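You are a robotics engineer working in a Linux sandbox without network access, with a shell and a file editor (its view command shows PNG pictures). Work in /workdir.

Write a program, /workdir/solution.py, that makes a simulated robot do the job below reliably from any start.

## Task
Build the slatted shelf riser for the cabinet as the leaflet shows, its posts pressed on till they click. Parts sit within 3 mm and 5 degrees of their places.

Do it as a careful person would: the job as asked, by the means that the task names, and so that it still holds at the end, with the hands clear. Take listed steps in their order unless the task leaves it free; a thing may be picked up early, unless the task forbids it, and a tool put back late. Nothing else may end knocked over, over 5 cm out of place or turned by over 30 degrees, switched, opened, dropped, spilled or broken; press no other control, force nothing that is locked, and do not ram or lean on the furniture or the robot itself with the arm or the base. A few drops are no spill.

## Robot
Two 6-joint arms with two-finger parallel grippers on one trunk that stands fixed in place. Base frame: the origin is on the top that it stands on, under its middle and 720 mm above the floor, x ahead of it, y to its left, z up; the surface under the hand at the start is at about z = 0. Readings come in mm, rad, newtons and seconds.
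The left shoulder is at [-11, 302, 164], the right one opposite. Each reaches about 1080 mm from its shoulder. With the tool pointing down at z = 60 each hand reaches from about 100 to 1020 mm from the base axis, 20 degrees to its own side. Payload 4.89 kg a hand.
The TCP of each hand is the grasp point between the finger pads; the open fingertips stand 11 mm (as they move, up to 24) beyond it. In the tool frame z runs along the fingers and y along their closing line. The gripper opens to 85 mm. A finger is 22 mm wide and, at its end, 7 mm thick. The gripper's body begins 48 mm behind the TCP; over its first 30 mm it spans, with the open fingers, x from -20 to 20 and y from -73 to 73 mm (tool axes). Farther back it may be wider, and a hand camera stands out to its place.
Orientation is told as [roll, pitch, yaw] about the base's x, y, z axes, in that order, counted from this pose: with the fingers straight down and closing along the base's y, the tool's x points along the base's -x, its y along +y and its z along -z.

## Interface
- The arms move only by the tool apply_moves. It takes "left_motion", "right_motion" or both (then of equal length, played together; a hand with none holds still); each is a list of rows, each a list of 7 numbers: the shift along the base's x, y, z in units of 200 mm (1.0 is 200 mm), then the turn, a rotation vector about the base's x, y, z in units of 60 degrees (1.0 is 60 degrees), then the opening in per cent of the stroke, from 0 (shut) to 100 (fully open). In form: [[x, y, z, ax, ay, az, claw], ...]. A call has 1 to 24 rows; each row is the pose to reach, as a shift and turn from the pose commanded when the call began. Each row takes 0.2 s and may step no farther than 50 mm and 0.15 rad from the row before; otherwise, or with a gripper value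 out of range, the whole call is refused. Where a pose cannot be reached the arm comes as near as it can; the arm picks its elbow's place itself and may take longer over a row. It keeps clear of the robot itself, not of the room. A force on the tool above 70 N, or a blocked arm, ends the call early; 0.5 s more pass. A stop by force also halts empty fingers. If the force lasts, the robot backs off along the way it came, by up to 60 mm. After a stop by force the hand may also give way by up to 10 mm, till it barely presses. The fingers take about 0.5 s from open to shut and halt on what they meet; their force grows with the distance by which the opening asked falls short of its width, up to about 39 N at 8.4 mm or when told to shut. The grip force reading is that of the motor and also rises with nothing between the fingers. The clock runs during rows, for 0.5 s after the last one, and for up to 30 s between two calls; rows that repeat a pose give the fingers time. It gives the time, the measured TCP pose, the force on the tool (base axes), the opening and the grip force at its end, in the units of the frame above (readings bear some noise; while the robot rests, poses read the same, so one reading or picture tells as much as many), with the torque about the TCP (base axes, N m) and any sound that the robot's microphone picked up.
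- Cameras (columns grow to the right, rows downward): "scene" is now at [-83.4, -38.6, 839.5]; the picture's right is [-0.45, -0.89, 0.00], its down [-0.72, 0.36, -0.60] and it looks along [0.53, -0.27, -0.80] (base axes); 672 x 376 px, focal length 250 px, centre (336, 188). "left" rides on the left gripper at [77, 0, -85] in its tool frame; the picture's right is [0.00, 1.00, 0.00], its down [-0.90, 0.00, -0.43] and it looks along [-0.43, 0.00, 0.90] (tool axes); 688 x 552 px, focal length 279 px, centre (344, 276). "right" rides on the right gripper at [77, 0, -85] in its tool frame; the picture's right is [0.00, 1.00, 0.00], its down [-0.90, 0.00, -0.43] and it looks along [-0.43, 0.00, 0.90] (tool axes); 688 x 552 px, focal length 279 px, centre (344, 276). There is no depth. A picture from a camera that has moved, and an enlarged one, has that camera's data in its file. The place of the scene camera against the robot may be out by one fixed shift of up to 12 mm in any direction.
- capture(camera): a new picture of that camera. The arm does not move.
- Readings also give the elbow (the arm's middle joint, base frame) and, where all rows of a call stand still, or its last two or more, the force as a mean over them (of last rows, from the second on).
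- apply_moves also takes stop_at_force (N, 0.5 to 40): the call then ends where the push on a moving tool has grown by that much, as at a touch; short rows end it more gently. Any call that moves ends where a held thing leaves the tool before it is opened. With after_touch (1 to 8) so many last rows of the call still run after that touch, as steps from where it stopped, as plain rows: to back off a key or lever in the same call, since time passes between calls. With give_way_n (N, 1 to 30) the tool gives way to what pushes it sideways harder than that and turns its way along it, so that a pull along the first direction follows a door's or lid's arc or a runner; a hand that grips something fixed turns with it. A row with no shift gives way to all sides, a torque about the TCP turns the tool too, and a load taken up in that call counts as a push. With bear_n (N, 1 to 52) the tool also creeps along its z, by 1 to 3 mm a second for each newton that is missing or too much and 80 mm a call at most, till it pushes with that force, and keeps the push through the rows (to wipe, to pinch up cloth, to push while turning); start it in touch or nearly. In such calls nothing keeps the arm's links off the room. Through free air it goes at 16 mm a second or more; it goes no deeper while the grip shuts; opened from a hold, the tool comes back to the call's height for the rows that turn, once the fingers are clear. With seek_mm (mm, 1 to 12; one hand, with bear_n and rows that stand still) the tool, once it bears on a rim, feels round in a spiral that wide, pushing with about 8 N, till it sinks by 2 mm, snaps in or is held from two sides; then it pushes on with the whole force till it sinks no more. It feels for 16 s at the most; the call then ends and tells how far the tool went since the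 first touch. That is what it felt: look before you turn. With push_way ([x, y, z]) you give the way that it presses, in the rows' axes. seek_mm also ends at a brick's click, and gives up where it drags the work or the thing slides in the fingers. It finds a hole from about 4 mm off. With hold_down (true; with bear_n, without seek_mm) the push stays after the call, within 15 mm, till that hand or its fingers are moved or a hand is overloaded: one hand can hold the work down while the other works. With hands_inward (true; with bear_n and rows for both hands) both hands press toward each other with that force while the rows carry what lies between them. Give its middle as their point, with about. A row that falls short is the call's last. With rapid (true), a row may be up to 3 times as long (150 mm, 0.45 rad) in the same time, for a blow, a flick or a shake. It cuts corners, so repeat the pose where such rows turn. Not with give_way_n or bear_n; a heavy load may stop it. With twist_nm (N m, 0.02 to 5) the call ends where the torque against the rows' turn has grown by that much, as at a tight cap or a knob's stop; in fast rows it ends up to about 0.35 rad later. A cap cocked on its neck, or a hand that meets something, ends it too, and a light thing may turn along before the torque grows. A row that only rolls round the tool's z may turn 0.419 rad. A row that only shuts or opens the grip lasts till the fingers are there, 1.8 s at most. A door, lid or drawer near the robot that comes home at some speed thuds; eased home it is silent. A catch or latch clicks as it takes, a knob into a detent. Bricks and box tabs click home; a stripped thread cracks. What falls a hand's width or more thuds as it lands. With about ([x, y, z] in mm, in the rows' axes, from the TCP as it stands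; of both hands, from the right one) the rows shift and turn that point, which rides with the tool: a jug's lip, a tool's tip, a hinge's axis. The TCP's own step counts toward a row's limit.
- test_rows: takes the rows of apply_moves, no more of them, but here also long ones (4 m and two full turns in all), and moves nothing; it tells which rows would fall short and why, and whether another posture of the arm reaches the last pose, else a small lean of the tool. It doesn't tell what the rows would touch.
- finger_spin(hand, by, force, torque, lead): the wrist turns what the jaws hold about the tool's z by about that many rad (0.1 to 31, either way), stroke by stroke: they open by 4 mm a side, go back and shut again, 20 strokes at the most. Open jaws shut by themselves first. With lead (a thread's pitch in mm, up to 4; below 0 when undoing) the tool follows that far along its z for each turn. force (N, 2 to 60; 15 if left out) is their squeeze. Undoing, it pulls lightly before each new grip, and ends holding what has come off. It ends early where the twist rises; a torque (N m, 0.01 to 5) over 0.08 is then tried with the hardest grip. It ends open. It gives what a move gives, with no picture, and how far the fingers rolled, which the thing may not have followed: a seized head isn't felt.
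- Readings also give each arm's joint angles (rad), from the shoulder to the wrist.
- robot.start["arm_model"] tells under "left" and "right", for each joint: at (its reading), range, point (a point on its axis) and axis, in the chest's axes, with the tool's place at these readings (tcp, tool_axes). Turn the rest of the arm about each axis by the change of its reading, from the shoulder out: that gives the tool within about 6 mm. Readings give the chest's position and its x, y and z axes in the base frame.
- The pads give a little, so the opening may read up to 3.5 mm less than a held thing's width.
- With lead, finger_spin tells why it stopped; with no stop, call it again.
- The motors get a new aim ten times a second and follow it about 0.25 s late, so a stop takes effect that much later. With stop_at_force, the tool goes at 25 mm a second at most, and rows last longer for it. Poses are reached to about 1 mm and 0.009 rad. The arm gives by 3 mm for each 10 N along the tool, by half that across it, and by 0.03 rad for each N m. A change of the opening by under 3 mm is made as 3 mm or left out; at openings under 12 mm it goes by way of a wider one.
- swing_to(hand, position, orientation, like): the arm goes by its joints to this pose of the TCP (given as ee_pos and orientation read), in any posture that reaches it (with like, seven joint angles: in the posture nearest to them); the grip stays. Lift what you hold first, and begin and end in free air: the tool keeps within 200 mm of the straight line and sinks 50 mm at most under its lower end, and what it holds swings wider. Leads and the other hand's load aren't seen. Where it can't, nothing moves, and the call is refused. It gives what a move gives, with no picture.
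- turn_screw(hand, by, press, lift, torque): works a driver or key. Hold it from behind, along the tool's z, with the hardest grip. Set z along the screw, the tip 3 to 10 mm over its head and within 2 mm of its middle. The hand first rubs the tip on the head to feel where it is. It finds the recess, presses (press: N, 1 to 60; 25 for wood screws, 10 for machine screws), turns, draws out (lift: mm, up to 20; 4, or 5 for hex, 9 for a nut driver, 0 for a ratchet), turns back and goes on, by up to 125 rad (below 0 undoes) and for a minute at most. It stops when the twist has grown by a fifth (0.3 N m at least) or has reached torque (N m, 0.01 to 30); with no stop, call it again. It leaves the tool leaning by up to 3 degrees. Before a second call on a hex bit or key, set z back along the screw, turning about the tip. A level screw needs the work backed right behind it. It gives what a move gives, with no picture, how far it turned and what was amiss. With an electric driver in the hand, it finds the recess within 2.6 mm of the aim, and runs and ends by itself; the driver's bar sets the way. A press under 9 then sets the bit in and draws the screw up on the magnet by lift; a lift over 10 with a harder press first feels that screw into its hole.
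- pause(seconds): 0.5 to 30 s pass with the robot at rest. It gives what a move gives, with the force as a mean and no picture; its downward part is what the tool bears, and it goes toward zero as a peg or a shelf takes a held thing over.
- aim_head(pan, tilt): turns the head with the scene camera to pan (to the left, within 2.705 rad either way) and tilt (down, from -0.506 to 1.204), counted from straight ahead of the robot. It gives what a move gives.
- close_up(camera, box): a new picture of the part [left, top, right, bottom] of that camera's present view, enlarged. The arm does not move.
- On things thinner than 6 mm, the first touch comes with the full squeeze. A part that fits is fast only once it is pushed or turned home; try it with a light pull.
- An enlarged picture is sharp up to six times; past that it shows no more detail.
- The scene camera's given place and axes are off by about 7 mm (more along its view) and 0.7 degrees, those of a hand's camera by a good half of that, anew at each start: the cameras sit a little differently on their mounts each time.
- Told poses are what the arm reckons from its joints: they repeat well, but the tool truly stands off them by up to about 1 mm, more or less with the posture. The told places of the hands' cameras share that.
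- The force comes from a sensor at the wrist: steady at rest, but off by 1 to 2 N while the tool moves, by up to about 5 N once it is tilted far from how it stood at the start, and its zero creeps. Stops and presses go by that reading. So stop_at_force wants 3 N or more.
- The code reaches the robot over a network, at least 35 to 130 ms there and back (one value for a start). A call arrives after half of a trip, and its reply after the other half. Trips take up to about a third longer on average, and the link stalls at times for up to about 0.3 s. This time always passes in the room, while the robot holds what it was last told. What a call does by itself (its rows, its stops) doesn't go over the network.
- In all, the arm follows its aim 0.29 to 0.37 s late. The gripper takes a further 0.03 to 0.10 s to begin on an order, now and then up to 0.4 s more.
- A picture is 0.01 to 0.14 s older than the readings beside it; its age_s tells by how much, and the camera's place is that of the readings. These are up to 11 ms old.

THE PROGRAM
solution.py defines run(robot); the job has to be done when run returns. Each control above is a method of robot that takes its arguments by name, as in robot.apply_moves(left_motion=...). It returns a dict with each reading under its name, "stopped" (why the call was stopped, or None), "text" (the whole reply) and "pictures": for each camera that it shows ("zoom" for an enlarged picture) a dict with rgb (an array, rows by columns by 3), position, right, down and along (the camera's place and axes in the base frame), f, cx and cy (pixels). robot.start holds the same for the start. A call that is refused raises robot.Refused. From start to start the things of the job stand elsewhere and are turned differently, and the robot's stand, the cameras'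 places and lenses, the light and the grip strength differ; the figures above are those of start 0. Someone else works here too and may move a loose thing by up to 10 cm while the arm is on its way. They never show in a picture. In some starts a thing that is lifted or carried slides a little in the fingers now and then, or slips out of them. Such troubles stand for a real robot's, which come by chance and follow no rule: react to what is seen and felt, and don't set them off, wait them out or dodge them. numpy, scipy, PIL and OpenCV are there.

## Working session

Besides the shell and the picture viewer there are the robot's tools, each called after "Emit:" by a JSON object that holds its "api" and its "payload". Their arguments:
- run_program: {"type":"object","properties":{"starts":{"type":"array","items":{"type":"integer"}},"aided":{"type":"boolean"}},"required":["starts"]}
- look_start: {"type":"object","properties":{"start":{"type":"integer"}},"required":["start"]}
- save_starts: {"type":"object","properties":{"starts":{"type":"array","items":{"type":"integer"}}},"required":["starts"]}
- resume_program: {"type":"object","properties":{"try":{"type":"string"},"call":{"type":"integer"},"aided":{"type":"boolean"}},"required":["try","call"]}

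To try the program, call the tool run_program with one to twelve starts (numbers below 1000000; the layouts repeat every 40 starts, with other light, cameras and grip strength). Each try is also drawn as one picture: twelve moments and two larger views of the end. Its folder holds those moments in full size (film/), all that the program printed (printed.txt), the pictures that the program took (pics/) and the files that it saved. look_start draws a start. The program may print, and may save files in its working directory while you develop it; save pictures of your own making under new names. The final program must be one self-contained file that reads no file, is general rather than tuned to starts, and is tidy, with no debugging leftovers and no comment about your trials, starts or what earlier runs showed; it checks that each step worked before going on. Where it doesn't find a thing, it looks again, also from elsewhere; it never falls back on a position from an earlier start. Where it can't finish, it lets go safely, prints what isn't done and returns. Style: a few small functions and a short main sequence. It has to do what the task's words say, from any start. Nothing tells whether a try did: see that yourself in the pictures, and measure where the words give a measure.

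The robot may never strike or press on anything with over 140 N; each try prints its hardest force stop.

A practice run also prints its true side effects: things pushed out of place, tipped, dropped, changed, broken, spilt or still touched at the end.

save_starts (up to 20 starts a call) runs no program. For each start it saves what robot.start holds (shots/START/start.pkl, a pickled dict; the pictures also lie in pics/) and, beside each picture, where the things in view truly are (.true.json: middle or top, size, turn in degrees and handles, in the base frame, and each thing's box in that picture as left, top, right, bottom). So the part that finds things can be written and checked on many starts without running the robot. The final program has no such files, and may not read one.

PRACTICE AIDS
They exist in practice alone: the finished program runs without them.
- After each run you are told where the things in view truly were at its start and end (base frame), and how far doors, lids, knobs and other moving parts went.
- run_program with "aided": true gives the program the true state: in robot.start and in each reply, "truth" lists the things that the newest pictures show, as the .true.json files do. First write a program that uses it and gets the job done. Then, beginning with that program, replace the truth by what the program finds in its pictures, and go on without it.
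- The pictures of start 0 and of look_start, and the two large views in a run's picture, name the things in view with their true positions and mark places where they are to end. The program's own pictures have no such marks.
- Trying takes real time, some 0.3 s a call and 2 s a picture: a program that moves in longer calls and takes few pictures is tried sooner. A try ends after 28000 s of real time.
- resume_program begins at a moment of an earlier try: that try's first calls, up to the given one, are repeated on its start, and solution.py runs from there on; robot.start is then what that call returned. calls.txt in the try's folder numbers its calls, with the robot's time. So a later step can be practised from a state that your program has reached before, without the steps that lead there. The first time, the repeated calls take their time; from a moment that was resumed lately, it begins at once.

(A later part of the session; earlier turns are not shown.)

```bash
cd /workdir && cat plan.py
```

```text
from arm import *

# ---------------------------------------------------------------- planning grips

BACK_OFF = pose((0, 0, -55))


def clearance(arm, T, gap, things):
    """The least distance from the hand and the arm's housings to the bench and the things, with the tool at T."""
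    hand, housings = Thing(hand_shape(round(gap)), T), arm.housings(T)
    points = apply(T, hand.shape.points)
    room = min(points[:, 2].min() + 4, housings[:, 2].min() - 55)
    for thing in things:
        room = min(room, thing.distances(housings).min() - 55)
        if thing.distances([apply(T, (0, 0, -80))])[0] < 150:
            room = min(room, thing.distances(points).min(), hand.distances(apply(thing.T, thing.shape.points)).min())
    return room


def has_room(arm, T, gap, things, margin):
    """Whether the hand is free at T, and with a little more to spare on its ways there from behind and from above."""
    ways = [T @ BACK_OFF] + [raised(start, height) for height in (25, 55, 85) for start in (T, T @ BACK_OFF)]
    return (clearance(arm, T, gap, things) >= margin
            and all(clearance(arm, way, gap, things) >= min(margin + 2, 3) for way in ways))


class Grip:
    """A way to hold a part. The hand comes with this opening to the pose `come` on the part, and then has it at `hold`:
    where it comes canted to one side to get past something, the part rolls flat against the pads as they shut."""

    def __init__(self, kind, point, depth, side, tilt, cant, play):
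        back = tip_reach(kind.width) - (depth - 11 * abs(np.sin(np.radians(tilt)))) / np.cos(np.radians(tilt))
        self.hold, self.come = (pose(point) @ side @ DOWN @ pose(pitch=tilt, roll=roll) @ pose((0, 0, -back)) for roll in (0, cant))
        self.opening, self.effort = kind.width + play, abs(tilt) / 10 + abs(cant) / 7 + (play < 15)


@functools.cache
def grips(kind):
    """Each way to hold a part, and how awkward it is."""
    slants = [(0, 0)] + [(a * tilt, 0) for tilt in (15, 30, 45) for a in ENDS] + [(0, a * cant) for cant in (7, 14, 21) for a in ENDS]
    ways = itertools.product(enumerate(kind.holds), kind.sides, slants, (15, 7))
    return [(rank // 2, Grip(kind, *hold, side, *slant, play)) for (rank, hold), side, slant, play in ways]


def rank_transfers(arm, part, places, failed_picks):
    """Each grip and pose of the part in one of the places that the wrist allows, the handiest first."""
    kind, options = part.shape, []
    for (cost, grip), place, twin in itertools.product(grips(kind), places, kind.twins):
        pick, put = part.T @ grip.come, place @ twin @ grip.hold
        if pick[2, 2] < -0.6 and -put[2, 2] > np.cos(np.radians(kind.lean)) and arm.allows(pick) and arm.allows(put):
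            out_of_view = abs(apply(inv(grip.hold), kind.ends)[:, 0].max() - 95)
            cost += grip.effort + 0.5 * pick[0, 0] + 0.7 * put[0, 0] + 4 * pick[2, 2] - 6 * place[2, 2] + 0.015 * out_of_view
            cost += sum(max(0, 6 - norm(pick[:3, 3] - T[:3, 3]) / 5) for T in failed_picks)
            options.append((cost, grip, place @ twin))
    return [option[1:] for option in sorted(options, key=lambda option: option[0])]


def plan_transfer(arm, part, places, things, failed_picks):
    """The handiest grip and final pose of the part that are free and in reach all the way."""
    options = rank_transfers(arm, part, places, failed_picks)
    for margin, (grip, target) in itertools.product((3, 0.5, -2), options):
        pick, put = part.T @ grip.come, target @ grip.hold
        if (clearance(arm, pick, grip.opening, [part]) >= min(margin, 2) and has_room(arm, pick, grip.opening, things, margin)
                and has_room(arm, put, part.shape.width + 8, things, margin)):
            carry = arm.route(pick, raised(put, -5), Held(part, grip.hold))
            path = arm.route(arm.T, pick @ BACK_OFF) + [pick] + carry + [put @ BACK_OFF, aloft(put @ BACK_OFF, None)]
            if arm.reaches(path):
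                log("plan", part.shape.name, margin, len(path), "grip", brief(grip.come @ DOWN).round(), grip.opening, "pick", brief(pick @ DOWN).round(), "put", brief(put @ DOWN).round(), arm.posture(put).round(), "z", target[2, 3].round())  #dev
                return grip, target
            log("  r no way", brief(grip.come @ DOWN).round(), arm.posture(pick).round(), arm.posture(put).round())  #dev
    log("NO PLAN", part.shape.name, brief(part.T))  #dev
    return None


# ---------------------------------------------------------------- planning room for the work

LEAFLET_WIDTH = 420


def leaflet_beyond(frame, ground):
    """The leaflet's stand, as a slab that leans back from the first thing beyond the frame."""
    ahead = frame.place + np.outer(np.arange(100, 340), (1, 0, 0))
    front = ahead[np.argmax(np.r_[ground.margin(ahead[:-1]) < 0, True])]
    across = front + np.outer(np.arange(-400, 401), (0, 1, 0))
    free = np.clip(ground.margin(across + (25, 0, 0)), -5, 25)
    middle = across[ndimage.uniform_filter1d(free, LEAFLET_WIDTH, mode="constant", cval=25).argmin()]
    return Thing(Shape([((40, 0, 141), (80, LEAFLET_WIDTH + 30, 282), PIN)]), pose((*middle[:2], 0), pitch=20))


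def next_slide(arm, frame, ground):
    """The next pose on the frame's way to where the arm has room to build on it; None once it is there."""
    turns, xs, ys = np.arange(-110, 111, 5.0), np.arange(-60, 161, 4.0), np.arange(-80, 81, 4.0)
    shifts = np.dstack([*np.meshgrid(xs, ys, indexing="ij"), np.zeros((len(xs), len(ys)))])
    outline = np.array([(x, y, 0) for x in np.linspace(-120, 120, 7) for y in np.linspace(-95, 95, 5) if abs(x) == 120 or abs(y) == 95])
    least = lambda measure, points: np.array([measure(apply(frame.T @ pose(yaw=turn), points)[:, None, None] + shifts).min(0) for turn in turns])
    margin, radius = least(ground.margin, outline), least(arm.radius, [(x, y, 0) for x, y in CORNERS + [(0, b * 100) for b in ENDS]])
    swept = least(lambda posts: np.maximum(arm.radius(posts), 150 - (posts - arm.base)[..., 1]), [(x, y, 0) for x, y in CORNERS])
    here = tuple(np.argmin(abs(axis)) for axis in (turns, xs, ys))
    regions = ndimage.label(margin >= min(margin[here], -6))[0]
    effort = 0.04 * norm(shifts, axis=2) + 0.3 * abs(turns)[:, None, None]
    merit = np.minimum(radius, 235) + 3 * np.minimum(swept, 226) + 1.5 * np.minimum(margin, 10) + 6 * np.minimum(margin, 5)
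    merit = np.where(regions == regions[here], merit - effort, -np.inf)
    goal = np.unravel_index(merit.argmax(), merit.shape)
    log("slide: radius", radius[here].round(), swept[here].round(), "margin", margin[here].round(), "->", radius[goal].round(), swept[goal].round(), margin[goal].round(), turns[goal[0]], shifts[goal[1:]])  #dev
    if merit[goal] < merit[here] + 8:
        return None
    if abs(turns[goal[0]]) > 30:
        turn = here[0] + 5 * int(np.sign(turns[goal[0]]))
        merit = np.minimum(margin[turn], 10) - 0.03 * norm(shifts, axis=2)
        goal = (turn, *np.unravel_index(merit.argmax(), merit.shape))
    return shifted(frame.T @ pose(yaw=turns[goal[0]]), shifts[goal[1:]])


def plan_slide(arm, frame, goal, things):
    """The tool's poses when it leads the frame to the goal by the corner that has farthest to go."""
    tops = [(x, y, 106 if frame.distances([apply(frame.T, (x, y, 100))])[0] < 0 else 43) for x, y in CORNERS]
    way = lambda grip: [between(frame.T, goal, share) @ grip for share in np.linspace(0, 1, 5)]
    ways = [way(pose(top) @ turn @ DOWN) for top in tops for turn in QUARTERS]
    ways.sort(key=lambda w: 10 * w[2][0, 0] - norm(w[-1][:3, 3] - w[0][:3, 3]) - 0.1 * arm.radius(w[-1][:3, 3]))
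    for poses in ways:
        free = all(arm.allows(T) and clearance(arm, T, 32, things) > 3 for T in poses)
        if free and arm.reaches(arm.route(arm.T, poses[0]) + poses):
            return poses
    raise Failed("there is no free corner to slide the frame by")
```

```bash
cd /workdir && grep -v "^  [rl] " runs/024_start104/log.txt | cut -c1-260 | sed -n '/===== slat/,$p' | head -70
```

```text
===== slat [463.96 -503.92 140.13]
plan slat 3 12 grip [-15. 2. 14. 0. 0. -7.] 29 pick [317. -323. 33. -1. 0. -6.] put [463. -489. 154. -88. -0. -0.] [-29. 387. 396. 0. -0. -59.] z 140.0
take 0.96 [(47, 47), (20, 20)] [0.37 0.31 0.03 -0.09 -0. 0.1]
in hand 0.93 [(36, 38), (39, 40)] [-0.24 0.01 0.25 -0.02 -0.39 0.04] 0 2.5
frame near 0.78 [0.03 -0.05 0.1] [-0.24 -0.38 -0.19] -0.58
lined up 1 [0.45 0.34]
lowered [0.89 9.49]
in hand 0.95 [(37, 38), (39, 40)] [-0.02 -0.01 0.21 -0.02 0.04 -0.01] 0 2.5
frame near 0.77 [0. -0. -0.04] [0. 0.03 -0.04] -0.62
lined up 1 [0.31 0.41]
lowered [1.35 1.19]
pressed 4 [1.33 1.45]
in hand 0.95 [(37, 38), (39, 40)] [0.07 -0.01 0.16 -0.01 0.04 0.08] 0 2.5
frame near 0.78 [0.01 0. -0.] [0.06 0.02 -0.16] -0.78
seen [1.53 1.22]
===== slat [423.81 -505.89 139.74]
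plan slat 3 11 grip [-15. 0. 20. 0. 0. 0.] 37 pick [317. -278. 38. -1. 0. 1.] put [423. -491. 160. -88. 0. 0.] [-32. 345. 402. 0. 0. -55.] z 140.0
take 0.93 [(48, 48), (24, 25)] [0.2 0.2 0. -0.01 0.02 -0.01]
FAILED the fingers did not shut on the slat
frame 0.77 [383.62 -507.41 -0.47 92.22 -0.04 -0.01]
fixed [array([523., -504., 0.]), array([338., -780., 0.]), array([332., -232., 0.])] [[40. 225. 141.]]
loose slat[334,-137,19,-1,0,2](0.99,0.0) slat[333,-283,19,-1,0,1](0.81,0.0) slat[333,-184,19,179,0,-1](0.84,0.0) slat[333,-231,18,-1,0,2](0.82,0.0)
===== slat [423.58 -505.95 140.03]
measured slat [333. -283. 18. -1. 0. -2.] [0. 0. 1.] (0.94, 0.0)
plan slat 3 10 grip [15. 0. 20. 0. 0. 0.] 37 pick [348. -282. 38. -1. 0. -2.] put [424. -521. 160. -88. 0. 0.] [-36. 353. 402. 0. 0. -51.] z 140.0
take 0.98 [(52, 52), (40, 40)] [0.61 0.09 -0. 0.02 0.04 -0.]
FAILED the fingers did not shut on the slat
frame 0.76 [383.63 -507.41 -0.29 92.23 -0.04 0.]
fixed [array([523., -504., 0.]), array([338., -780., 0.]), array([332., -232., 0.])] [[40. 225. 141.]]
loose slat[334,-137,19,-1,0,1](0.97,0.0) slat[334,-184,19,179,0,-1](0.83,0.0) slat[333,-231,19,-1,0,2](0.79,0.0) slat[333,-280,19,-1,0,0](0.85,0.0)
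===== slat [423.6 -505.95 140.21]
measured slat [333. -280. 18. -1. 0. -2.] [0. 0. 1.] (0.92, 0.0)
plan slat 3 10 grip [-45. 0. 20. 0. 0. 0.] 37 pick [288. -279. 39. -1. 0. -2.] put [422. -461. 160. -88. 0. -0.] [-28. 339. 402. 0. 0. -60.] z 140.0
take 0.91 [(41, 42), (19, 20)] [0.02 0.15 0.04 -0. -0.02 0.06]
FAILED the fingers did not shut on the slat
frame 0.78 [383.77 -507.44 -0.59 92.24 -0.03 -0.02]
fixed [array([523., -504., 0.]), array([338., -780., 0.]), array([332., -232., 0.])] [[40. 225. 141.]]
loose slat[334,-137,19,-1,0,2](0.99,0.0) slat[334,-184,18,179,0,-2](0.83,0.0) slat[333,-231,18,-1,0,2](0.82,0.0) slat[334,-291,19,6,0,0](0.83,0.0)
===== slat [423.7 -505.96 139.92]
measured slat [334. -291. 18. 6. -0. -4.] [-0. 0.1 1.] (0.95, 0.0)
plan slat 3 11 grip [45. 0. 20. 0. 0. 0.] 37 pick [378. -285. 38. 6. -0. -4.] put [425. -551. 160. -88. 0. 0.] [-40. 364. 402. 0. 0. -48.] z 140.0
take 0.96 [(46, 46), (20, 20)] [0.22 -0.1 0.05 0.01 0.03 -0.04]
FAILED the fingers did not shut on the slat
frame 0.77 [383.71 -507.38 -0.5 92.22 -0.04 -0.01]
fixed [array([523., -504., 0.]), array([338., -780., 0.]), array([332., -232., 0.])] [[40. 225. 141.]]
loose slat[334,-137,19,-1,0,2](0.98,0.0) slat[333,-184,19,179,0,-2](0.87,0.0) slat[333,-230,18,-1,0,2](0.82,0.0) slat[334,-295,19,4,0,-2](0.81,0.0)
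===== slat [423.66 -505.93 140.01]
measured slat [334. -295. 18. 4. -0. -1.] [-0. 0. 1.] (0.94, 0.0)
plan slat 3 10 grip [-15. 0. 20. 0. 0. 0.] 37 pick [319. -295. 38. 4. -0. -1.] put [423. -491. 160. -88. 0. 0.] [-32. 345. 402. 0. 0. -55.] z 140.0
take 0.83 [(48, 48), (17, 20)] [0.05 -0.03 0.03 -0.01 0. -0.01]
FAILED the fingers did not shut on the slat
frame 0.77 [383.73 -507.36 -0.62 92.24 -0.04 0.]
fixed [array([523., -504., 0.]), array([338., -780., 0.]), array([332., -232., 0.])] [[40. 225. 141.]]
loose slat[334,-137,19,-1,0,2](0.98,0.0) slat[333,-184,18,179,0,-2](0.85,0.0) slat[333,-230,18,-1,0,2](0.82,0.0) slat[334,-291,18,4,0,0](0.81,0.0)
===== slat [423.71 -505.9 139.87]
measured slat [334. -291. 18. 4. -0. -2.] [-0. 0. 1.] (0.89, 0.0)
plan slat 3 10 grip [-45. 0. 20. 0. 0. 0.] 37 pick [289. -293. 38. 4. -0. -2.] put [422. -461. 160. -88. 0. -0.] [-28. 339. 402. 0. 0. -60.] z 140.0
take 0.96 [(42, 42), (20, 20)] [0.22 0.1 0.04 -0. -0.01 0.04]
FAILED the fingers did not shut on the slat
frame 0.77 [383.7 -507.36 -0.44 92.23 -0.05 -0.01]
fixed [array([523., -504., 0.]), array([338., -780., 0.]), array([332., -232., 0.])] [[40. 225. 141.]]
loose slat[334,-137,19,-1,0,2](0.96,0.0) slat[333,-184,19,179,0,-2](0.85,0.0) slat[333,-231,19,-1,0,1](0.82,0.0) slat[333,-287,19,6,0,-1](0.84,0.0)
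===== slat [423.65 -505.94 140.07]
measured slat [334. -287. 18. 5. 0. -4.] [-0. 0.1 1.] (0.96, 0.0)
plan slat 3 10 grip [15. 0. 20. 0. 0. 0.] 37 pick [348. -284. 38. 5. 0. -4.] put [424. -521. 160. -88. 0. 0.] [-36. 353. 402. 0. 0. -51.] z 140.0
take 0.98 [(52, 52), (40, 40)] [0.46 0.19 0. 0.05 0.07 0.01]
FAILED the fingers did not shut on the slat
frame 0.77 [383.76 -507.43 -0.44 92.23 -0.03 -0.01]
fixed [array([523., -504., 0.]), array([338., -780., 0.]), array([332., -232., 0.])] [[40. 225. 141.]]
loose slat[334,-137,19,-1,0,2](0.96,0.0) slat[333,-184,19,179,0,-2](0.85,0.0) slat[333,-231,18,-1,0,2](0.81,0.0) slat[335,-296,19,5,0,-2](0.81,0.0)
```

```bash
cd /workdir && sed -n '/===== slat \[423.81/,$p' runs/024_start104/log.txt | cut -c1-240 | head -60; cat show.py; cat dev.py
```

```text
===== slat [423.81 -505.89 139.74]
plan slat 3 11 grip [-15. 0. 20. 0. 0. 0.] 37 pick [317. -278. 38. -1. 0. 1.] put [423. -491. 160. -88. 0. 0.] [-32. 345. 402. 0. 0. -55.] z 140.0
  r t=326.5/1300 to [317.5 -279.4 93.5 -0.7 0.1 1.4] e [-0.6 -0.4 0.7 0.2 0. 0.1] F [-0.8 -0.7 0.4] gap 36.8 
take 0.93 [(48, 48), (24, 25)] [0.2 0.2 0. -0.01 0.02 -0.01]
  r t=329.8/1309 to [317.7 -277.9 38.5 -0.7 0.1 1.4] e [-1.3 -2.6 -1. 0.2 0.1 0.1] F [-0.9 0.4 0.9] gap 36.8 {'stop_at_force': 6} 
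  r t=331.4/1317 to [316.4 -280.5 37.5 -0.6 0.2 1.6] e [0.4 0. 1.6 -0.5 0.1 0.1] F [-1.7 -0.3 5.5] gap 0.0 
FAILED the fingers did not shut on the slat
  r t=333.4/1324 to [316.8 -280.5 39.1 -0.6 0.3 1.1] e [0.2 -0.1 0.5 0. 0.1 0.] F [0.2 -0.3 2.3] gap 9.9 
  r t=336.5/1332 to [317.4 -281.7 245. -0.6 0.4 1.1] e [-1.2 0.4 -2.3 0.1 -0. -0.] F [-0.4 0.2 0.] gap 9.9 
  r t=338.8/1338 to [340. -200. 320. 0. 8. 0.] e [0.8 -0. 0.5 -0. -0.1 -0.1] F [-1.1 -0.4 0.4] gap 85.1 
  r t=341.8/1346 to [340. -430. 320. 0. 8. 0.] e [-0.6 -1.2 0.9 -0. -0.1 -0.1] F [-0.5 0.2 0.6] gap 85.1 
  r t=344.9/1354 to [340. -640. 320. 0. 8. 0.] e [-0.7 -0.7 -0.3 -0. -0.1 -0.1] F [-1.1 0.1 0.9] gap 85.1 
  r t=347.8/1362 to [340. -850. 320. 0. 8. 0.] e [-0.1 -1. 0.6 -0.1 0.2 -0.1] F [-1.2 -0.1 0.6] gap 85.1 
frame 0.77 [383.62 -507.41 -0.47 92.22 -0.04 -0.01]
fixed [array([523., -504., 0.]), array([338., -780., 0.]), array([332., -232., 0.])] [[40. 225. 141.]]
loose slat[334,-137,19,-1,0,2](0.99,0.0) slat[333,-283,19,-1,0,1](0.81,0.0) slat[333,-184,19,179,0,-1](0.84,0.0) slat[333,-231,18,-1,0,2](0.82,0.0)
===== slat [423.58 -505.95 140.03]
  r t=357.9/1391 to [357.6 -332.9 245. 0. 0. 0.] e [-0.6 -0. -0.2 -0.1 0.2 0.2] F [-0.6 -0.1 0.7] gap 85.1 
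  r t=360.4/1397 to [357.6 -232.9 245. 0. 0. 0.] e [-1.1 -0.2 -0.7 -0.1 -0.2 -0.3] F [-0.4 -0.1 0.3] gap 85.1 
measured slat [333. -283. 18. -1. 0. -2.] [0. 0. 1.] (0.94, 0.0)
plan slat 3 10 grip [15. 0. 20. 0. 0. 0.] 37 pick [348. -282. 38. -1. 0. -2.] put [424. -521. 160. -88. 0. 0.] [-36. 353. 402. 0. 0. -51.] z 140.0
  r t=366.8/1416 to [347.8 -280.3 93.2 -0.7 0.1 -2.2] e [-0.3 -0.3 -0. 0.2 0.2 -0.1] F [-1.1 0. 1.2] gap 36.8 
take 0.98 [(52, 52), (40, 40)] [0.61 0.09 -0. 0.02 0.04 -0.]
  r t=370.1/1425 to [348.3 -282.3 38.2 -0.7 0.1 -2.2] e [-0.3 0.3 -0. -0.2 -0. 0.3] F [-0.8 0.7 0.6] gap 36.8 {'stop_at_force': 6} 
  r t=371.7/1432 to [348. -282.1 38.2 -0.4 0.1 -2.4] e [0.2 -0.2 0.9 -0. 0. -0.] F [-1.4 0.4 3.4] gap 0.0 
FAILED the fingers did not shut on the slat
  r t=373.2/1438 to [348.2 -282.3 39.1 -0.4 0.1 -2.4] e [0.4 0.1 0.5 0.1 -0.1 -0.] F [-1. 0.2 5.8] gap 9.9 
  r t=376.4/1446 to [348.7 -280. 245. -0.4 0. -2.3] e [-0.8 0.1 -1.3 -0.1 0.1 0.] F [-1. -0.1 -0.1] gap 9.9 
  r t=378.6/1451 to [340. -200. 320. 0. 8. 0.] e [-0.1 -0.1 0.1 0. 0.1 -0.1] F [-1.3 -0.3 0.2] gap 85.1 
  r t=381.7/1458 to [340. -430. 320. 0. 8. 0.] e [0.4 -0.1 0.2 -0.3 0.1 -0.1] F [-1. 0.4 0.8] gap 85.1 
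  r t=384.7/1466 to [340. -640. 320. 0. 8. 0.] e [0.7 -0.3 0.3 0.1 -0.3 -0.1] F [-1. 0.5 0.5] gap 85.1 
  r t=387.6/1473 to [340. -850. 320. 0. 8. 0.] e [0.3 0.3 -0.3 -0. 0. 0.4] F [-1.5 -0.1 0.5] gap 85.1 
frame 0.76 [383.63 -507.41 -0.29 92.23 -0.04 0.]
fixed [array([523., -504., 0.]), array([338., -780., 0.]), array([332., -232., 0.])] [[40. 225. 141.]]
loose slat[334,-137,19,-1,0,1](0.97,0.0) slat[334,-184,19,179,0,-1](0.83,0.0) slat[333,-231,19,-1,0,2](0.79,0.0) slat[333,-280,19,-1,0,0](0.85,0.0)
===== slat [423.6 -505.95 140.21]
  r t=397.4/1499 to [357.6 -330. 245. 0. 0. 0.] e [0.4 -0.3 0.2 -0.1 0.3 -0.2] F [-1. -0.3 0.4] gap 85.1 
  r t=399.8/1506 to [357.6 -230. 245. 0. 0. 0.] e [-1. -0.5 -0.1 0.2 0.1 -0.2] F [-1.2 0.2 0.4] gap 85.1 
measured slat [333. -280. 18. -1. 0. -2.] [0. 0. 1.] (0.92, 0.0)
plan slat 3 10 grip [-45. 0. 20. 0. 0. 0.] 37 pick [288. -279. 39. -1. 0. -2.] put [422. -461. 160. -88. 0. -0.] [-28. 339. 402. 0. 0. -60.] z 140.0
  r t=406.4/1523 to [288.1 -276.8 93.5 -0.7 0.3 -2.1] e [-0.6 0.3 -0.2 -0.1 -0.3 -0.1] F [-1.3 0.2 1.] gap 36.3 
take 0.91 [(41, 42), (19, 20)] [0.02 0.15 0.04 -0. -0.02 0.06]
  r t=409.7/1532 to [287.9 -278.7 38.6 -0.7 0.2 -2.1] e [-0.8 0.1 0.3 -0.1 0.4 -0.1] F [-0.7 0.3 0.9] gap 36.3 {'stop_at_force': 6} 
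  r t=411.2/1539 to [287. -278.6 38.9 -0.8 0.7 -2.2] e [0. 0. 0.3 0. 0. 0.] F [-1.4 0.4 1.5] gap 0.0 
FAILED the fingers did not shut on the slat
  r t=412.8/1545 to [287. -278.6 39.2 -0.8 0.7 -2.2] e [0. 0. 0.1 0. 0. 0.] F [-1.3 0.3 1.6] gap 9.9 
  r t=415.9/1552 to [287.7 -276.5 245. -0.8 0.7 -2.2] e [0.6 -0.1 -0.1 -0. -0.3 0.1] F [-1.3 0.3 0.1] gap 9.9 
  r t=418.8/1558 to [340. -200. 320. 0. 8. 0.] e [0.1 0.5 -0.7 0.1 -0.2 -0.1] F [-0.9 0. 0.1] gap 84.9 
  r t=421.9/1566 to [340. -430. 320. 0. 8. 0.] e [0.6 0.1 0.9 -0.4 0.2 0.3] F [-0.9 0.1 0.3] gap 84.9 
  r t=424.9/1573 to [340. -640. 320. 0. 8. 0.] e [0.2 -0.3 0. 0.2 -0.1 0.3] F [-1.1 0.1 1.] gap 84.9 
  r t=427.7/1580 to [340. -850. 320. 0. 8. 0.] e [0.2 0. -0.4 0. 0.2 -0.2] F [-0.9 0. 0.6] gap 84.9 
frame 0.78 [383.77 -507.44 -0.59 92.24 -0.03 -0.02]
fixed [array([523., -504., 0.]), array([338., -780., 0.]), array([332., -232., 0.])] [[40. 225. 141.]]
loose slat[334,-137,19,-1,0,2](0.99,0.0) slat[334,-184,18,179,0,-2](0.83,0.0) slat[333,-231,18,-1,0,2](0.82,0.0) slat[334,-291,19,6,0,0](0.83,0.0)
===== slat [423.7 -505.96 139.92]
  r t=437.6/1606 to [358.7 -340.9 245. 0. 0. 0.] e [0.6 -0. 0.6 -0.1 -0.1 -0.2] F [-0.5 -0.1 0.6] gap 84.9 
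  r t=440.0/1613 to [358.7 -240.9 245. 0. 0. 0.] e [-0.6 0.1 -1.1 -0.1 0.2 0.3] F [-0.8 0. 0.3] gap 84.9 
measured slat [334. -291. 18. 6. -0. -4.] [-0. 0.1 1.] (0.95, 0.0)
plan slat 3 11 grip [45. 0. 20. 0. 0. 0.] 37 pick [378. -285. 38. 6. -0. -4.] put [425. -551. 160. -88. 0. 0.] [-40. 364. 402. 0. 0. -48.] z 140.0
  r t=445.4/1629 to [377.9 -280.8 92.8 6.4 -0. -4.] e [-0.4 -0.3 0.2 -0.1 0. -0.3] F [-1. 0.3 0.9] gap 36.8 
import sys
from dbg import *
from parts import *
def records(run):
    R=pickle.load(open(f'runs/{run}/records.pkl','rb'))
    pics=[p[:-5] for p in sorted(glob.glob(f'runs/{run}/pics/*.json')) if 'right' in p or 'zoom' in p]
    meta=[json.load(open(p+'.json')) for p in pics]
    last=0
    for r in R:
        r['pics']=[]
        for pos,f,gap in r['views']:
            c=[i for i,m in enumerate(meta) if norm(np.array(m['position'])-pos)<0.06 and abs(m['f']-f)<1]
            r['pics'].append((pics[min(c,key=lambda i:abs(i-last))],gap)); last=pics.index(r['pics'][-1][0])
    return R
def shape_of(n):
    if isinstance(n,str): return dict(post=POST,rail=RAIL,slat=SLAT)[n]
    return FRAME if n==len(FRAME.boxes) else frame_with(SEATS[:4])
def get(r):
    View.mount_error=r['cal']
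    return [Thing(shape_of(n),T.copy()) for n,T in r['things']],[load(p,g) for p,g in r['pics']]
if __name__=='__main__':
    R=records(sys.argv[1])
    if len(sys.argv)==2:
        print(' '.join(f"{i}:{r['tag']}({r['pics'][0][0].split('/')[-1][:3]})" for i,r in enumerate(R)))
    else:
        ims=[]
        for i in sys.argv[2:]:
            th,vs=get(R[int(i)])
            ims+=[draw(v,th) for v in vs[:4]]
        sheet(ims,'/tmp/o.png',2)
import pickle, json, re, time, warnings
warnings.filterwarnings('ignore', 'Gimbal')
T00 = time.time()
cv2.setNumThreads(1)
np.set_printoptions(precision=2, suppress=True, linewidth=200)
LOG = open("log.txt", "w")
def log(*a):
    print(re.sub(r"(?<=\S) +", " ", " ".join(map(str, a))).replace("[ ", "[").replace(" ]", "]"), file=LOG, flush=True)
def brief(T):
    return np.r_[T[:3, 3], Rotation.from_matrix(T[:3, :3]).as_euler("ZYX", degrees=True)]
def log_move(arm, poses, options):
    r = arm.reply
    extra = {k: v for k, v in r.items() if not k.startswith(("left_", "right_", "chest", "head", "text", "pictures", "time_s", "truth", "right joints", "left joints")) and v}
    T = poses[-1]
    extra = {k[:30]: str(v)[:110] for k, v in extra.items() if not k.startswith("stopped in")}
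    if "changed by as much" in str(extra.get("stopped")): extra["stopped"] = "touch"
    log(f"  {arm.side[0]} t={r['time_s']}/{time.time()-T00:.0f} to", brief(T @ DOWN).round(1), "e", np.r_[arm.T[:3, 3] - T[:3, 3], to_twist(arm.T @ inv(T))[3:]].round(1), "F", arm.force, "gap", arm.gap, options or "", extra or "")
def record(tag, things, views):
    RECORDS.append(dict(tag=tag, things=[(getattr(t.shape, "name", len(t.shape.boxes)), t.T.copy()) for t in things], cal=View.mount_error.copy(),
                        views=[(v.told[:3, 3].copy(), v.f, v.gap) for v in views]))
    pickle.dump(RECORDS, open("records.pkl", "wb"))
RECORDS = []
```

```bash
cd /workdir && cat vis.py find.py
```

```text
from geo import *

# ---------------------------------------------------------------- shapes

METAL, BLACK, PIN, HAND = 1, 2, 3, 4


class Shape:
    """Boxes (middle, size, material) and round holes (middle, radius), with points along their edges."""

    def __init__(self, boxes, holes=()):
        self.boxes = boxes
        self.mid = np.array([b[0] for b in boxes], float)
        self.half = np.array([b[1] for b in boxes], float) / 2
        self.material = np.array([b[2] for b in boxes])
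        self.corners = self.mid[:, None] + SIGNS * self.half[:, None]
        marks = []
        for corners, material in zip(self.corners, self.material):
            for a, b in itertools.combinations(range(8), 2):
                span = corners[b] - corners[a]
                if a ^ b in (1, 2, 4) and norm(span) > (6 if material == PIN else 4):
                    n = int(np.clip(norm(span) / 3.5, 4 if material == PIN else 2, 24))
                    marks += [(corners[a] + span * (k + 1) / (n + 1), span / norm(span), 0) for k in range(n)]
        for middle, radius in holes:
            for a in np.radians(np.arange(0, 360, 22.5)):
                marks.append((middle + radius * np.array([np.cos(a), np.sin(a), 0]), (-np.sin(a), np.cos(a), 0), 1))
        self.points, self.tangents, self.on_hole = (np.array(column) for column in zip(*marks))


class Thing:
    def __init__(self, shape, T):
        self.shape, self.T = shape, T

    @property
    def place(self):
        return self.T[:3, 3]

    @property
    def lowest(self):
        return apply(self.T, self.shape.corners)[..., 2].min()

    def distances(self, points):
        """Signed distance of each point from the nearest box."""
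        out = abs(apply(inv(self.T), points)[:, None] - self.shape.mid) - self.shape.half
        return (norm(np.maximum(out, 0), axis=2) + np.minimum(out.max(2), 0)).min(1)


def cast(origin, rays, things):
    """First hit of each ray: how far along it, on which material, and the normal of that face."""
    depth, material, normal = np.full(len(rays), np.inf), np.zeros(len(rays), int), np.zeros((len(rays), 3))
    index = np.arange(len(rays))
    for thing in things:
        s, R = thing.shape, thing.T[:3, :3]
        slope = 1 / (rays @ R + 1e-12)[:, None]
        middle, spread = (s.mid - (origin - thing.T[:3, 3]) @ R) * slope, s.half * abs(slope)
        enter = (middle - spread).max(2)
        enter[(enter > (middle + spread).min(2)) | (enter < 0)] = np.inf
        box = enter.argmin(1)
        hit = enter[index, box] < depth
        depth[hit], material[hit] = enter[index, box][hit], s.material[box[hit]]
        normal[hit] = R.T[(middle - spread)[index, box].argmax(1)[hit]]
    return depth, material, normal


# ---------------------------------------------------------------- pictures

MOUNT = np.array([[0, -0.9028, -0.4301, 77], [1, 0, 0, 0], [0, -0.4301, 0.9028, -84.2], [0, 0, 0, 1]])


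def tip_reach(gap):
    """How far the fingertips stand beyond the TCP at this opening."""
    return float(np.interp(gap, [0, 20, 40, 60, 85], [24, 23.5, 22, 18.5, 11]))


@functools.cache
def hand_shape(gap):
    """Palm, knuckles, body, camera with its bracket, plug, and the links of both fingers."""
    boxes = [((0, 0, -66), (38, 64, 36)), ((0, 0, -71), (32, 129 + 0.22 * gap, 32)), ((0, 0, -150), (76, 76, 140)),
             ((88, 0, -104), (30, 30, 32)), ((55, 0, -110), (40, 16, 8)), ((-46, 0, -97), (22, 26, 38))]
    tip = tip_reach(gap)
    for side in (-1, 1):
        boxes += [((0, side * (gap / 2 + 4), tip - 19), (23, 8, 38)), ((0, side * (gap / 2 + 9), tip - 27), (16, 10, 30)),
                  ((0, side * (gap / 2 + 16), tip - 47), (30, 32, 20)), ((0, side * (gap * 0.4 + 26), tip - 65), (38, 46, 22))]
    return Shape([(middle, size, HAND) for middle, size in boxes])


class View:
    """One picture of the right hand's camera. mount_error is the calibration that all views share."""
    mount_error = np.eye(4)

    def __init__(self, picture, gap):
        self.f, self.centre = picture["f"], np.array([picture["cx"], picture["cy"]])
        self.rgb = cv2.GaussianBlur(picture["rgb"].astype(np.float32), (0, 0), 0.7)
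        self.size = np.array(self.rgb.shape[1::-1])
        self.told = np.eye(4)
        self.told[:3] = np.array([picture[k] for k in ("right", "down", "along", "position")]).T
        self.told = from_twist(to_twist(self.told))
        self.tool = from_twist(to_twist(self.told @ inv(MOUNT)))
        self.hand, self.classes = Thing(hand_shape(round(gap)), self.tool), None
        self.gap = gap  #dev

    @property
    def T(self):
        return self.told @ View.mount_error

    def project(self, points):
        local = apply(inv(self.T), points)
        depth = np.maximum(local[..., 2], 1e-3)
        return self.centre - 0.5 + self.f * local[..., :2] / depth[..., None], depth

    def rays(self, pixels):
        return np.c_[(pixels + 0.5 - self.centre) / self.f, np.ones(len(pixels))] @ self.T[:3, :3].T

    def inside(self, pixels, margin=0):
        return ((pixels >= margin) & (pixels <= self.size - 1 - margin)).all(-1)


def sample(image, pixels):
    flat = pixels.reshape(len(pixels), -1, 2).astype(np.float32)
    values = cv2.remap(image, flat, None, cv2.INTER_LINEAR, borderMode=cv2.BORDER_REPLICATE)
    return values.reshape(pixels.shape[:-1] + image.shape[2:])


# ---------------------------------------------------------------- fitting a shape to the edges in pictures


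def expected_edges(view, thing, others):
    """The thing's edge points that this view should show, and on which side of each it is darker (0: unknown)."""
    s = thing.shape
    pixel, depth, normal = edge_normals(view, thing.T, s.points, s.tangents)
    keep = np.flatnonzero(view.inside(pixel, 3) & (depth > 20))
    pixel, depth, step = pixel[keep], depth[keep], normal[keep] * (0.3 * view.f / depth[keep])[:, None]
    scene = [thing, view.hand, *others]
    (d0, m0, n0), (d1, m1, n1) = (cast(view.T[:3, 3], view.rays(pixel + k * step), scene) for k in (-1, 1))
    visible = (np.minimum(d0, d1) > depth - 2.5) & (np.minimum(d0, d1) < depth + 2.5) & (m0 != HAND) & (m1 != HAND)
    crease = (m0 == METAL) & ((abs((n0 * n1).sum(1)) < 0.9) | (np.maximum(d0, d1) > depth + 5))
    hole = s.on_hole[keep] == 1
    facing = np.sign((view.T[:3, 3] - thing.T[:3, 3]) @ thing.T[:3, 2])
    lighter = np.where(hole, facing, (m0 == BLACK) * 1.0 - (m1 == BLACK))
    chosen = visible & ((m0 != m1) | crease | hole)
    return keep[chosen], lighter[chosen]


def edge_normals(view, T, points, tangents):
    pixel, depth = view.project(apply(T, points))
    run = view.project(apply(T, points + 0.1 * tangents))[0] - pixel
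    return pixel, depth, np.c_[-run[:, 1], run[:, 0]] / (norm(run, axis=1)[:, None] + 1e-9)


def match_edges(view, thing, chosen, lighter, reach):
    """Looks up to reach mm across each expected edge for the real one; gives those found, their normals and pixels."""
    points = thing.shape.points[chosen]
    pixel, depth, normal = edge_normals(view, thing.T, points, thing.shape.tangents[chosen])
    scale = view.f / depth
    step = np.maximum(reach * scale / 10, 0.5)
    across = np.arange(-12, 13)[None, :, None, None] * (step[:, None] * normal)[:, None, None]
    length = np.where(thing.shape.on_hole[chosen] == 1, 0.15, 0.5) * scale
    along = np.arange(-2, 3)[None, None, :, None] * (length[:, None] * normal[:, ::-1] * (1, -1))[:, None, None]
    profile = sample(view.rgb, pixel[:, None, None] + across + along).mean(2)
    change = profile[:, 2:] - profile[:, :-2]
    slope = norm(change, axis=2) * (change.sum(2) * lighter[:, None] >= 0)
    peak = (slope[:, 1:-1] >= slope[:, :-2]) & (slope[:, 1:-1] > slope[:, 2:])
    contrast = slope[:, 1:-1] / (profile[:, 2:-2].mean(2) + 40)
    merit = peak * (contrast > 0.05) * np.sqrt(contrast) * np.exp(-np.linspace(-1, 1, 21) ** 2)
    best, row = merit.argmax(1), np.arange(len(points))
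    a, b, c = (slope[row, best + k] for k in range(3))
    offset = (best - 10 + 0.5 * (a - c) / np.minimum(a - 2 * b + c, -1e-6)) * step
    found = merit[row, best] > 0
    return chosen[found], normal[found], (pixel + offset[:, None] * normal)[found]


def edge_equations(view, T, points, normal, target):
    """Distances (mm) from the projected points to their edges, their slopes by thing and by camera, pixel sizes."""
    relative = inv(view.T) @ T
    local = apply(relative, points)
    pixel, depth = view.project(apply(T, points))
    miss = ((pixel - target) * normal).sum(1) * depth / view.f
    grad = np.c_[normal, -(normal * local[:, :2]).sum(1) / depth]
    own = grad @ relative[:3, :3]
    slopes = np.c_[own, np.radians(np.cross(points, own)), -grad, -np.radians(np.cross(local, grad))]
    return miss, slopes, depth / view.f


def fit(thing, views, spread, others=(), reaches=(6, 3, 1.5, 1), pivot=np.eye(4), calibrate=False):
    """Moves the thing, within about spread (three mm and three degree values in the pivot's axes), till its edges
    lie on those in the views. Gives the share of its edges that were found there, lengthwise or crosswise, whichever is less."""
    start, points, n = thing.T @ pivot, apply(inv(pivot), thing.shape.points), 12 if calibrate else 6
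    prior = 1 / np.r_[spread, 4, 4, 4, 0.4, 0.4, 0.4][:n] ** 2
    for reach in reaches:
        edges = [(view, *expected_edges(view, thing, others)) for view in views]
        edges = [e for e in edges if len(e[1])]
        if not edges:
            return 0.0
        for _ in range(2):
            matches = [(view, *match_edges(view, thing, chosen, lighter, reach)) for view, chosen, lighter in edges]
            for _ in range(3):
                rows = [edge_equations(view, thing.T @ pivot, points[found], *rest) for view, found, *rest in matches]
                miss, slopes, size = map(np.concatenate, zip(*rows))
                noise = np.hypot(0.2 * reach, 0.5 * size)
                weight = 0.3 / noise ** 2 / (1 + (miss / noise) ** 2)
                state = np.r_[to_twist(inv(start) @ thing.T @ pivot), to_twist(View.mount_error)][:n]
                J = slopes[:, :n]
                step = -np.linalg.solve((J.T * weight) @ J + np.diag(prior), (J.T * weight) @ miss + prior * state)
                thing.T = thing.T @ pivot @ from_twist(step[:6]) @ inv(pivot)
                if calibrate:
                    View.mount_error = View.mount_error @ from_twist(step[6:])
    expected = np.concatenate([e[1] for e in edges])
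    met = np.concatenate([m[1] for m in matches])[abs(miss) < np.hypot(0.5, 0.8 * size)]
    lengthwise = abs(thing.shape.tangents[:, np.ptp(thing.shape.points, axis=0).argmax()]) > 0.99
    thing.shares = [(int(group[met].sum()), int(group[expected].sum())) for group in (lengthwise, ~lengthwise)]  #dev
    return float(min((group[met].sum() + 2) / (group[expected].sum() + 3) for group in (lengthwise, ~lengthwise)))
from vis import *

# ---------------------------------------------------------------- finding things on the bench

AREA, CELL = np.array([[-60, -1150], [700, 350]]), 2.0
WHITE, DARK, GREEN, BLUE = 1, 2, 3, 4


def tints(view):
    r, g, b = np.log(view.rgb + 8).transpose(2, 0, 1)
    return g - (r + b) / 2, (b - r) / 2


def colour_classes(view):
    """Per pixel: how surely it is bright metal, black plastic, the green bench top, a blue tray."""
    if view.classes is None:
        (greenness, blueness), light = tints(view), view.rgb.mean(2)
        plain = soft((0.2 - abs(blueness)) / 0.06)
        green = plain * soft((greenness - 0.095) / 0.03)
        bench = light[green > 0.9]
        light = light / (np.percentile(bench, 70) if bench.size > 2000 else 150)
        white = (plain - green) * soft((light - 0.85) / 0.2)
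        dark = plain * soft((0.11 - greenness) / 0.04) * soft((0.58 - light) / 0.15)
        view.classes = np.dstack([white, dark, green, soft((blueness - 0.2) / 0.06)]).astype(np.float32)
    return view.classes


def soft(x):
    return np.clip(x + 0.5, 0, 1)


def uncovered(view, things):
    """Which pixels neither the hand nor one of these things covers."""
    mask = np.ones(view.rgb.shape[:2], np.uint8)
    for thing in (view.hand, *things):
        pixels, depth = view.project(apply(thing.T, thing.shape.corners))
        for outline in np.clip(pixels, -3000, 3000)[(depth.min(1) > 5) & (thing.shape.material > 0)]:
            cv2.fillConvexPoly(mask, cv2.convexHull(outline.astype(np.int32)), 0)
    return cv2.erode(mask, np.ones((3, 3), np.uint8))


def top_views(views, height, known=()):
    """The colour classes of each view laid onto the level plane at this height, and where each view sees it."""
    xs, ys = (np.arange(low, high, CELL) for low, high in AREA.T)
    grid = np.dstack([*np.meshgrid(xs, ys), np.full((len(ys), len(xs)), height)])
    layers, seen = [], []
    for view in views:
        pixels = np.clip(view.project(grid)[0], -9, 9999).astype(np.float32)
        seen.append(cv2.remap(uncovered(view, known), pixels, None, cv2.INTER_NEAREST))
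        layers.append(cv2.remap(colour_classes(view), pixels, None, cv2.INTER_LINEAR) * seen[-1][..., None])
    return np.array(layers), np.array(seen, np.float32)


def match_pattern(views, pattern, count, known=()):
    """The best level poses of a pattern: its height, the turn after which it repeats, and its patches
    (x, y, length, width, colour class; a negative class means any other colour)."""
    height, period, patches = pattern
    layers, seen = top_views(views, height, known)
    plan = layers.sum(0) / np.maximum(seen.sum(0), 1.5)[..., None]
    outline = cv2.convexHull(cv2.findNonZero(seen.sum(0)))[:, 0]
    best, best_yaw = np.zeros(plan.shape[:2], np.float32), np.zeros(plan.shape[:2])
    for yaw in np.arange(0, period, 3.0):
        turn = pose(yaw=-yaw)[:2, :2]
        low, high = (outline @ turn.T).min(0), (outline @ turn.T).max(0)
        M, size = np.c_[turn, -low], tuple((high - low).astype(int) + 1)
        turned, score = cv2.split(cv2.warpAffine(plan, M, size)), 1.0
        for x, y, length, width, colour in patches:
            mean = cv2.blur(turned[abs(colour) - 1], (int(length / CELL) | 1, int(width / CELL) | 1))
            mean = cv2.warpAffine(mean, np.c_[np.eye(2), [-x / CELL, -y / CELL]], size, flags=cv2.INTER_NEAREST)
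            score = score * (mean if colour > 0 else 1 - mean)
        score = cv2.warpAffine(score, M, plan.shape[1::-1], flags=cv2.WARP_INVERSE_MAP | cv2.INTER_LINEAR)
        best_yaw[score > best] = yaw
        best = np.maximum(best, score)
    found = []
    while len(found) < count and best.max() > 0.03:
        row, column = np.unravel_index(best.argmax(), best.shape)
        found.append(pose([*(AREA[0] + CELL * np.array([column, row])), height], best_yaw[row, column]))
        cv2.circle(best, (int(column), int(row)), int(max(18, 0.6 * max(p[1] for p in patches)) / CELL), 0, -1)
    return found


def unexplained(view, known, floor):
    """Per pixel: 1 on something grey that is none of the known things, -1 on the bench, a tray or the frame's floor, else 0."""
    (greenness, blueness), free = tints(view), uncovered(view, known)
    on_floor = (free > uncovered(view, [*known, floor]))
    limit = np.where(on_floor, np.median(greenness[on_floor]) - 0.022, 0.095) if on_floor.any() else 0.095
    return (free * (2 * soft((0.2 - abs(blueness)) / 0.06) * soft((limit - greenness) / 0.02) - 1)).astype(np.float32)


def bar_merit(bars, length, views, masks):
    """How well bars (rows of middle and direction) cover what is unexplained in the views, with none of it around them."""
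    middles, axes, merit = bars[:, :3], bars[:, 3:] / norm(bars[:, 3:], axis=1, keepdims=True), 0
    line = middles + np.r_[-0.5 * length - 15, 0.5 * length + 15, np.linspace(-0.46, 0.46, 9) * length][:, None, None] * axes
    for view, mask in zip(views, masks):
        side = np.cross(axes, middles - view.T[:3, 3])
        side *= 19 / norm(side, axis=1, keepdims=True)
        pixels = view.project(np.r_[line, line[2:] + side, line[2:] - side])[0]
        values = sample(mask, pixels) * view.inside(pixels)
        merit += values[2:11].mean(0) - 0.5 * values[:2].clip(0).mean(0) - 1.5 * values[11:].clip(0).mean(0)
    return merit


def likeliest_bar(length, views, masks, ground):
    """The pose, with x along it, of the bar that explains most: drawn at random, then varied less and less."""
    random = np.random.default_rng(0)
    points = random.uniform((*AREA[0], 8), (*AREA[1], 160), (20, 30000, 3))
    pixels = [view.project(points)[0] for view in views]
    support = sum(sample(mask, p) * view.inside(p) for view, mask, p in zip(views, masks, pixels))
    middles = points[(support > 0.9) & ground.bears(points)]
    if not len(middles):
        return None
    bars = np.c_[random.choice(middles, 30000), random.normal(size=(30000, 3)) * (1, 1, 0.5)]
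    for spread in (10, 7, 5, 3, 2, 1):
        bars[:, 3:] /= norm(bars[:, 3:], axis=1, keepdims=True)
        sunk = (abs(bars[:, 5]) * length / 2 - bars[:, 2] + 4).clip(0)
        bars = bars[np.argsort(0.2 * sunk - bar_merit(bars, length, views, masks))[:100]]
        best, bars = bars[0], np.repeat(bars, 60, axis=0) + random.normal(size=(6000, 6)) * spread * np.repeat((1, 2 / length), 3)
    return pose(best[:3], heading(best[3:]), -np.degrees(np.arcsin(best[5])))


class Ground:
    """A map of the bench top: where it ends, and where nothing but the frame lies on it."""

    def __init__(self, views, frame_corners):
        free = (top_views(views, 0)[0][..., GREEN - 1] > 0.6).any(0).astype(np.uint8)
        cv2.fillConvexPoly(free, cv2.convexHull(self.cells(frame_corners).round().astype(np.int32)), 1)
        free = cv2.morphologyEx(free, cv2.MORPH_CLOSE, np.ones((7, 7), np.uint8))
        self.distance = CELL * (ndimage.distance_transform_edt(free) - ndimage.distance_transform_edt(1 - free))
        top = cv2.fillConvexPoly(np.zeros_like(free), cv2.convexHull(cv2.findNonZero(np.uint8(self.distance > 25))), 1)
        self.beyond = CELL * ndimage.distance_transform_edt(1 - top)
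        cv2.imwrite("free.png", np.clip(self.distance * 4 + 100, 0, 255).astype(np.uint8)[::-1])  #dev

    @staticmethod
    def cells(points):
        return (points[..., :2] - AREA[0]) / CELL

    def read(self, layer, points):
        return ndimage.map_coordinates(layer, np.moveaxis(self.cells(points), -1, 0)[::-1], order=1)

    def margin(self, points):
        """The distance from each point to the nearest thing."""
        return self.read(self.distance, points)

    def bears(self, points):
        """Which points lie over the bench top, ahead of the arms' feet."""
        return (self.read(self.beyond, points) < 35) & (points[..., 0] > 130)


def blackness(thing, views, others):
    """How many of the thing's black pieces look black, less those that don't."""
    black = thing.shape.material == BLACK
    points = apply(thing.T, (thing.shape.corners[black] + thing.shape.mid[black, None]).reshape(-1, 3) / 2)
    total = 0.0
    for view in views:
        pixels = view.project(points)[0]
        shown = view.inside(pixels) & (cast(view.T[:3, 3], view.rays(pixels), [thing, view.hand, *others])[1] == BLACK)
        if shown.any():
            total += (2 * sample(colour_classes(view), pixels[shown])[:, DARK - 1] - 1).sum() / 8
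    return total / len(views)
```

```bash
cd /workdir && python3 show.py 024_start104 | tr ' ' '\n' | sed -n '45,100p' | tr '\n' ' '; echo; cat runs/024_start104/printed.txt | tail -20; ls runs/024_start104/film
```

```text
44:take(246) 45:frame(254) 46:loose(254) 47:measured(267) 48:take(275) 49:frame(282) 50:loose(282) 51:measured(295) 52:take(302) 53:frame(310) 54:loose(310) 55:measured(323) 56:take(330) 57:frame(338) 58:loose(338) 59:measured(350) 60:take(358) 61:frame(365) 62:loose(365) 63:measured(378) 64:take(385) 65:frame(392) 66:loose(392) 67:measured(405) 68:take(412) 69:frame(420) 70:loose(420) 71:measured(432) 72:take(440) 
Looking again: the fingers did not shut on the slat.
Looking again: the fingers did not shut on the slat.
Looking again: the fingers did not shut on the slat.
Looking again: the fingers did not shut on the slat.
Looking again: the fingers did not shut on the slat.
Looking again: the fingers did not shut on the slat.
Looking again: the fingers did not shut on the slat.
Looking again: the fingers did not shut on the slat.
Not finished: the slats could not all be put on. Still to put on: slat, slat, slat, slat.
00_0s.png
01_23s.png
02_66s.png
03_97s.png
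04_122s.png
05_159s.png
06_200s.png
07_248s.png
08_312s.png
09_410s.png
10_513s.png
11_621s.png
```

```bash
cd /workdir && python3 show.py 024_start104 44 47 48 51
```

```text
(no output)
```

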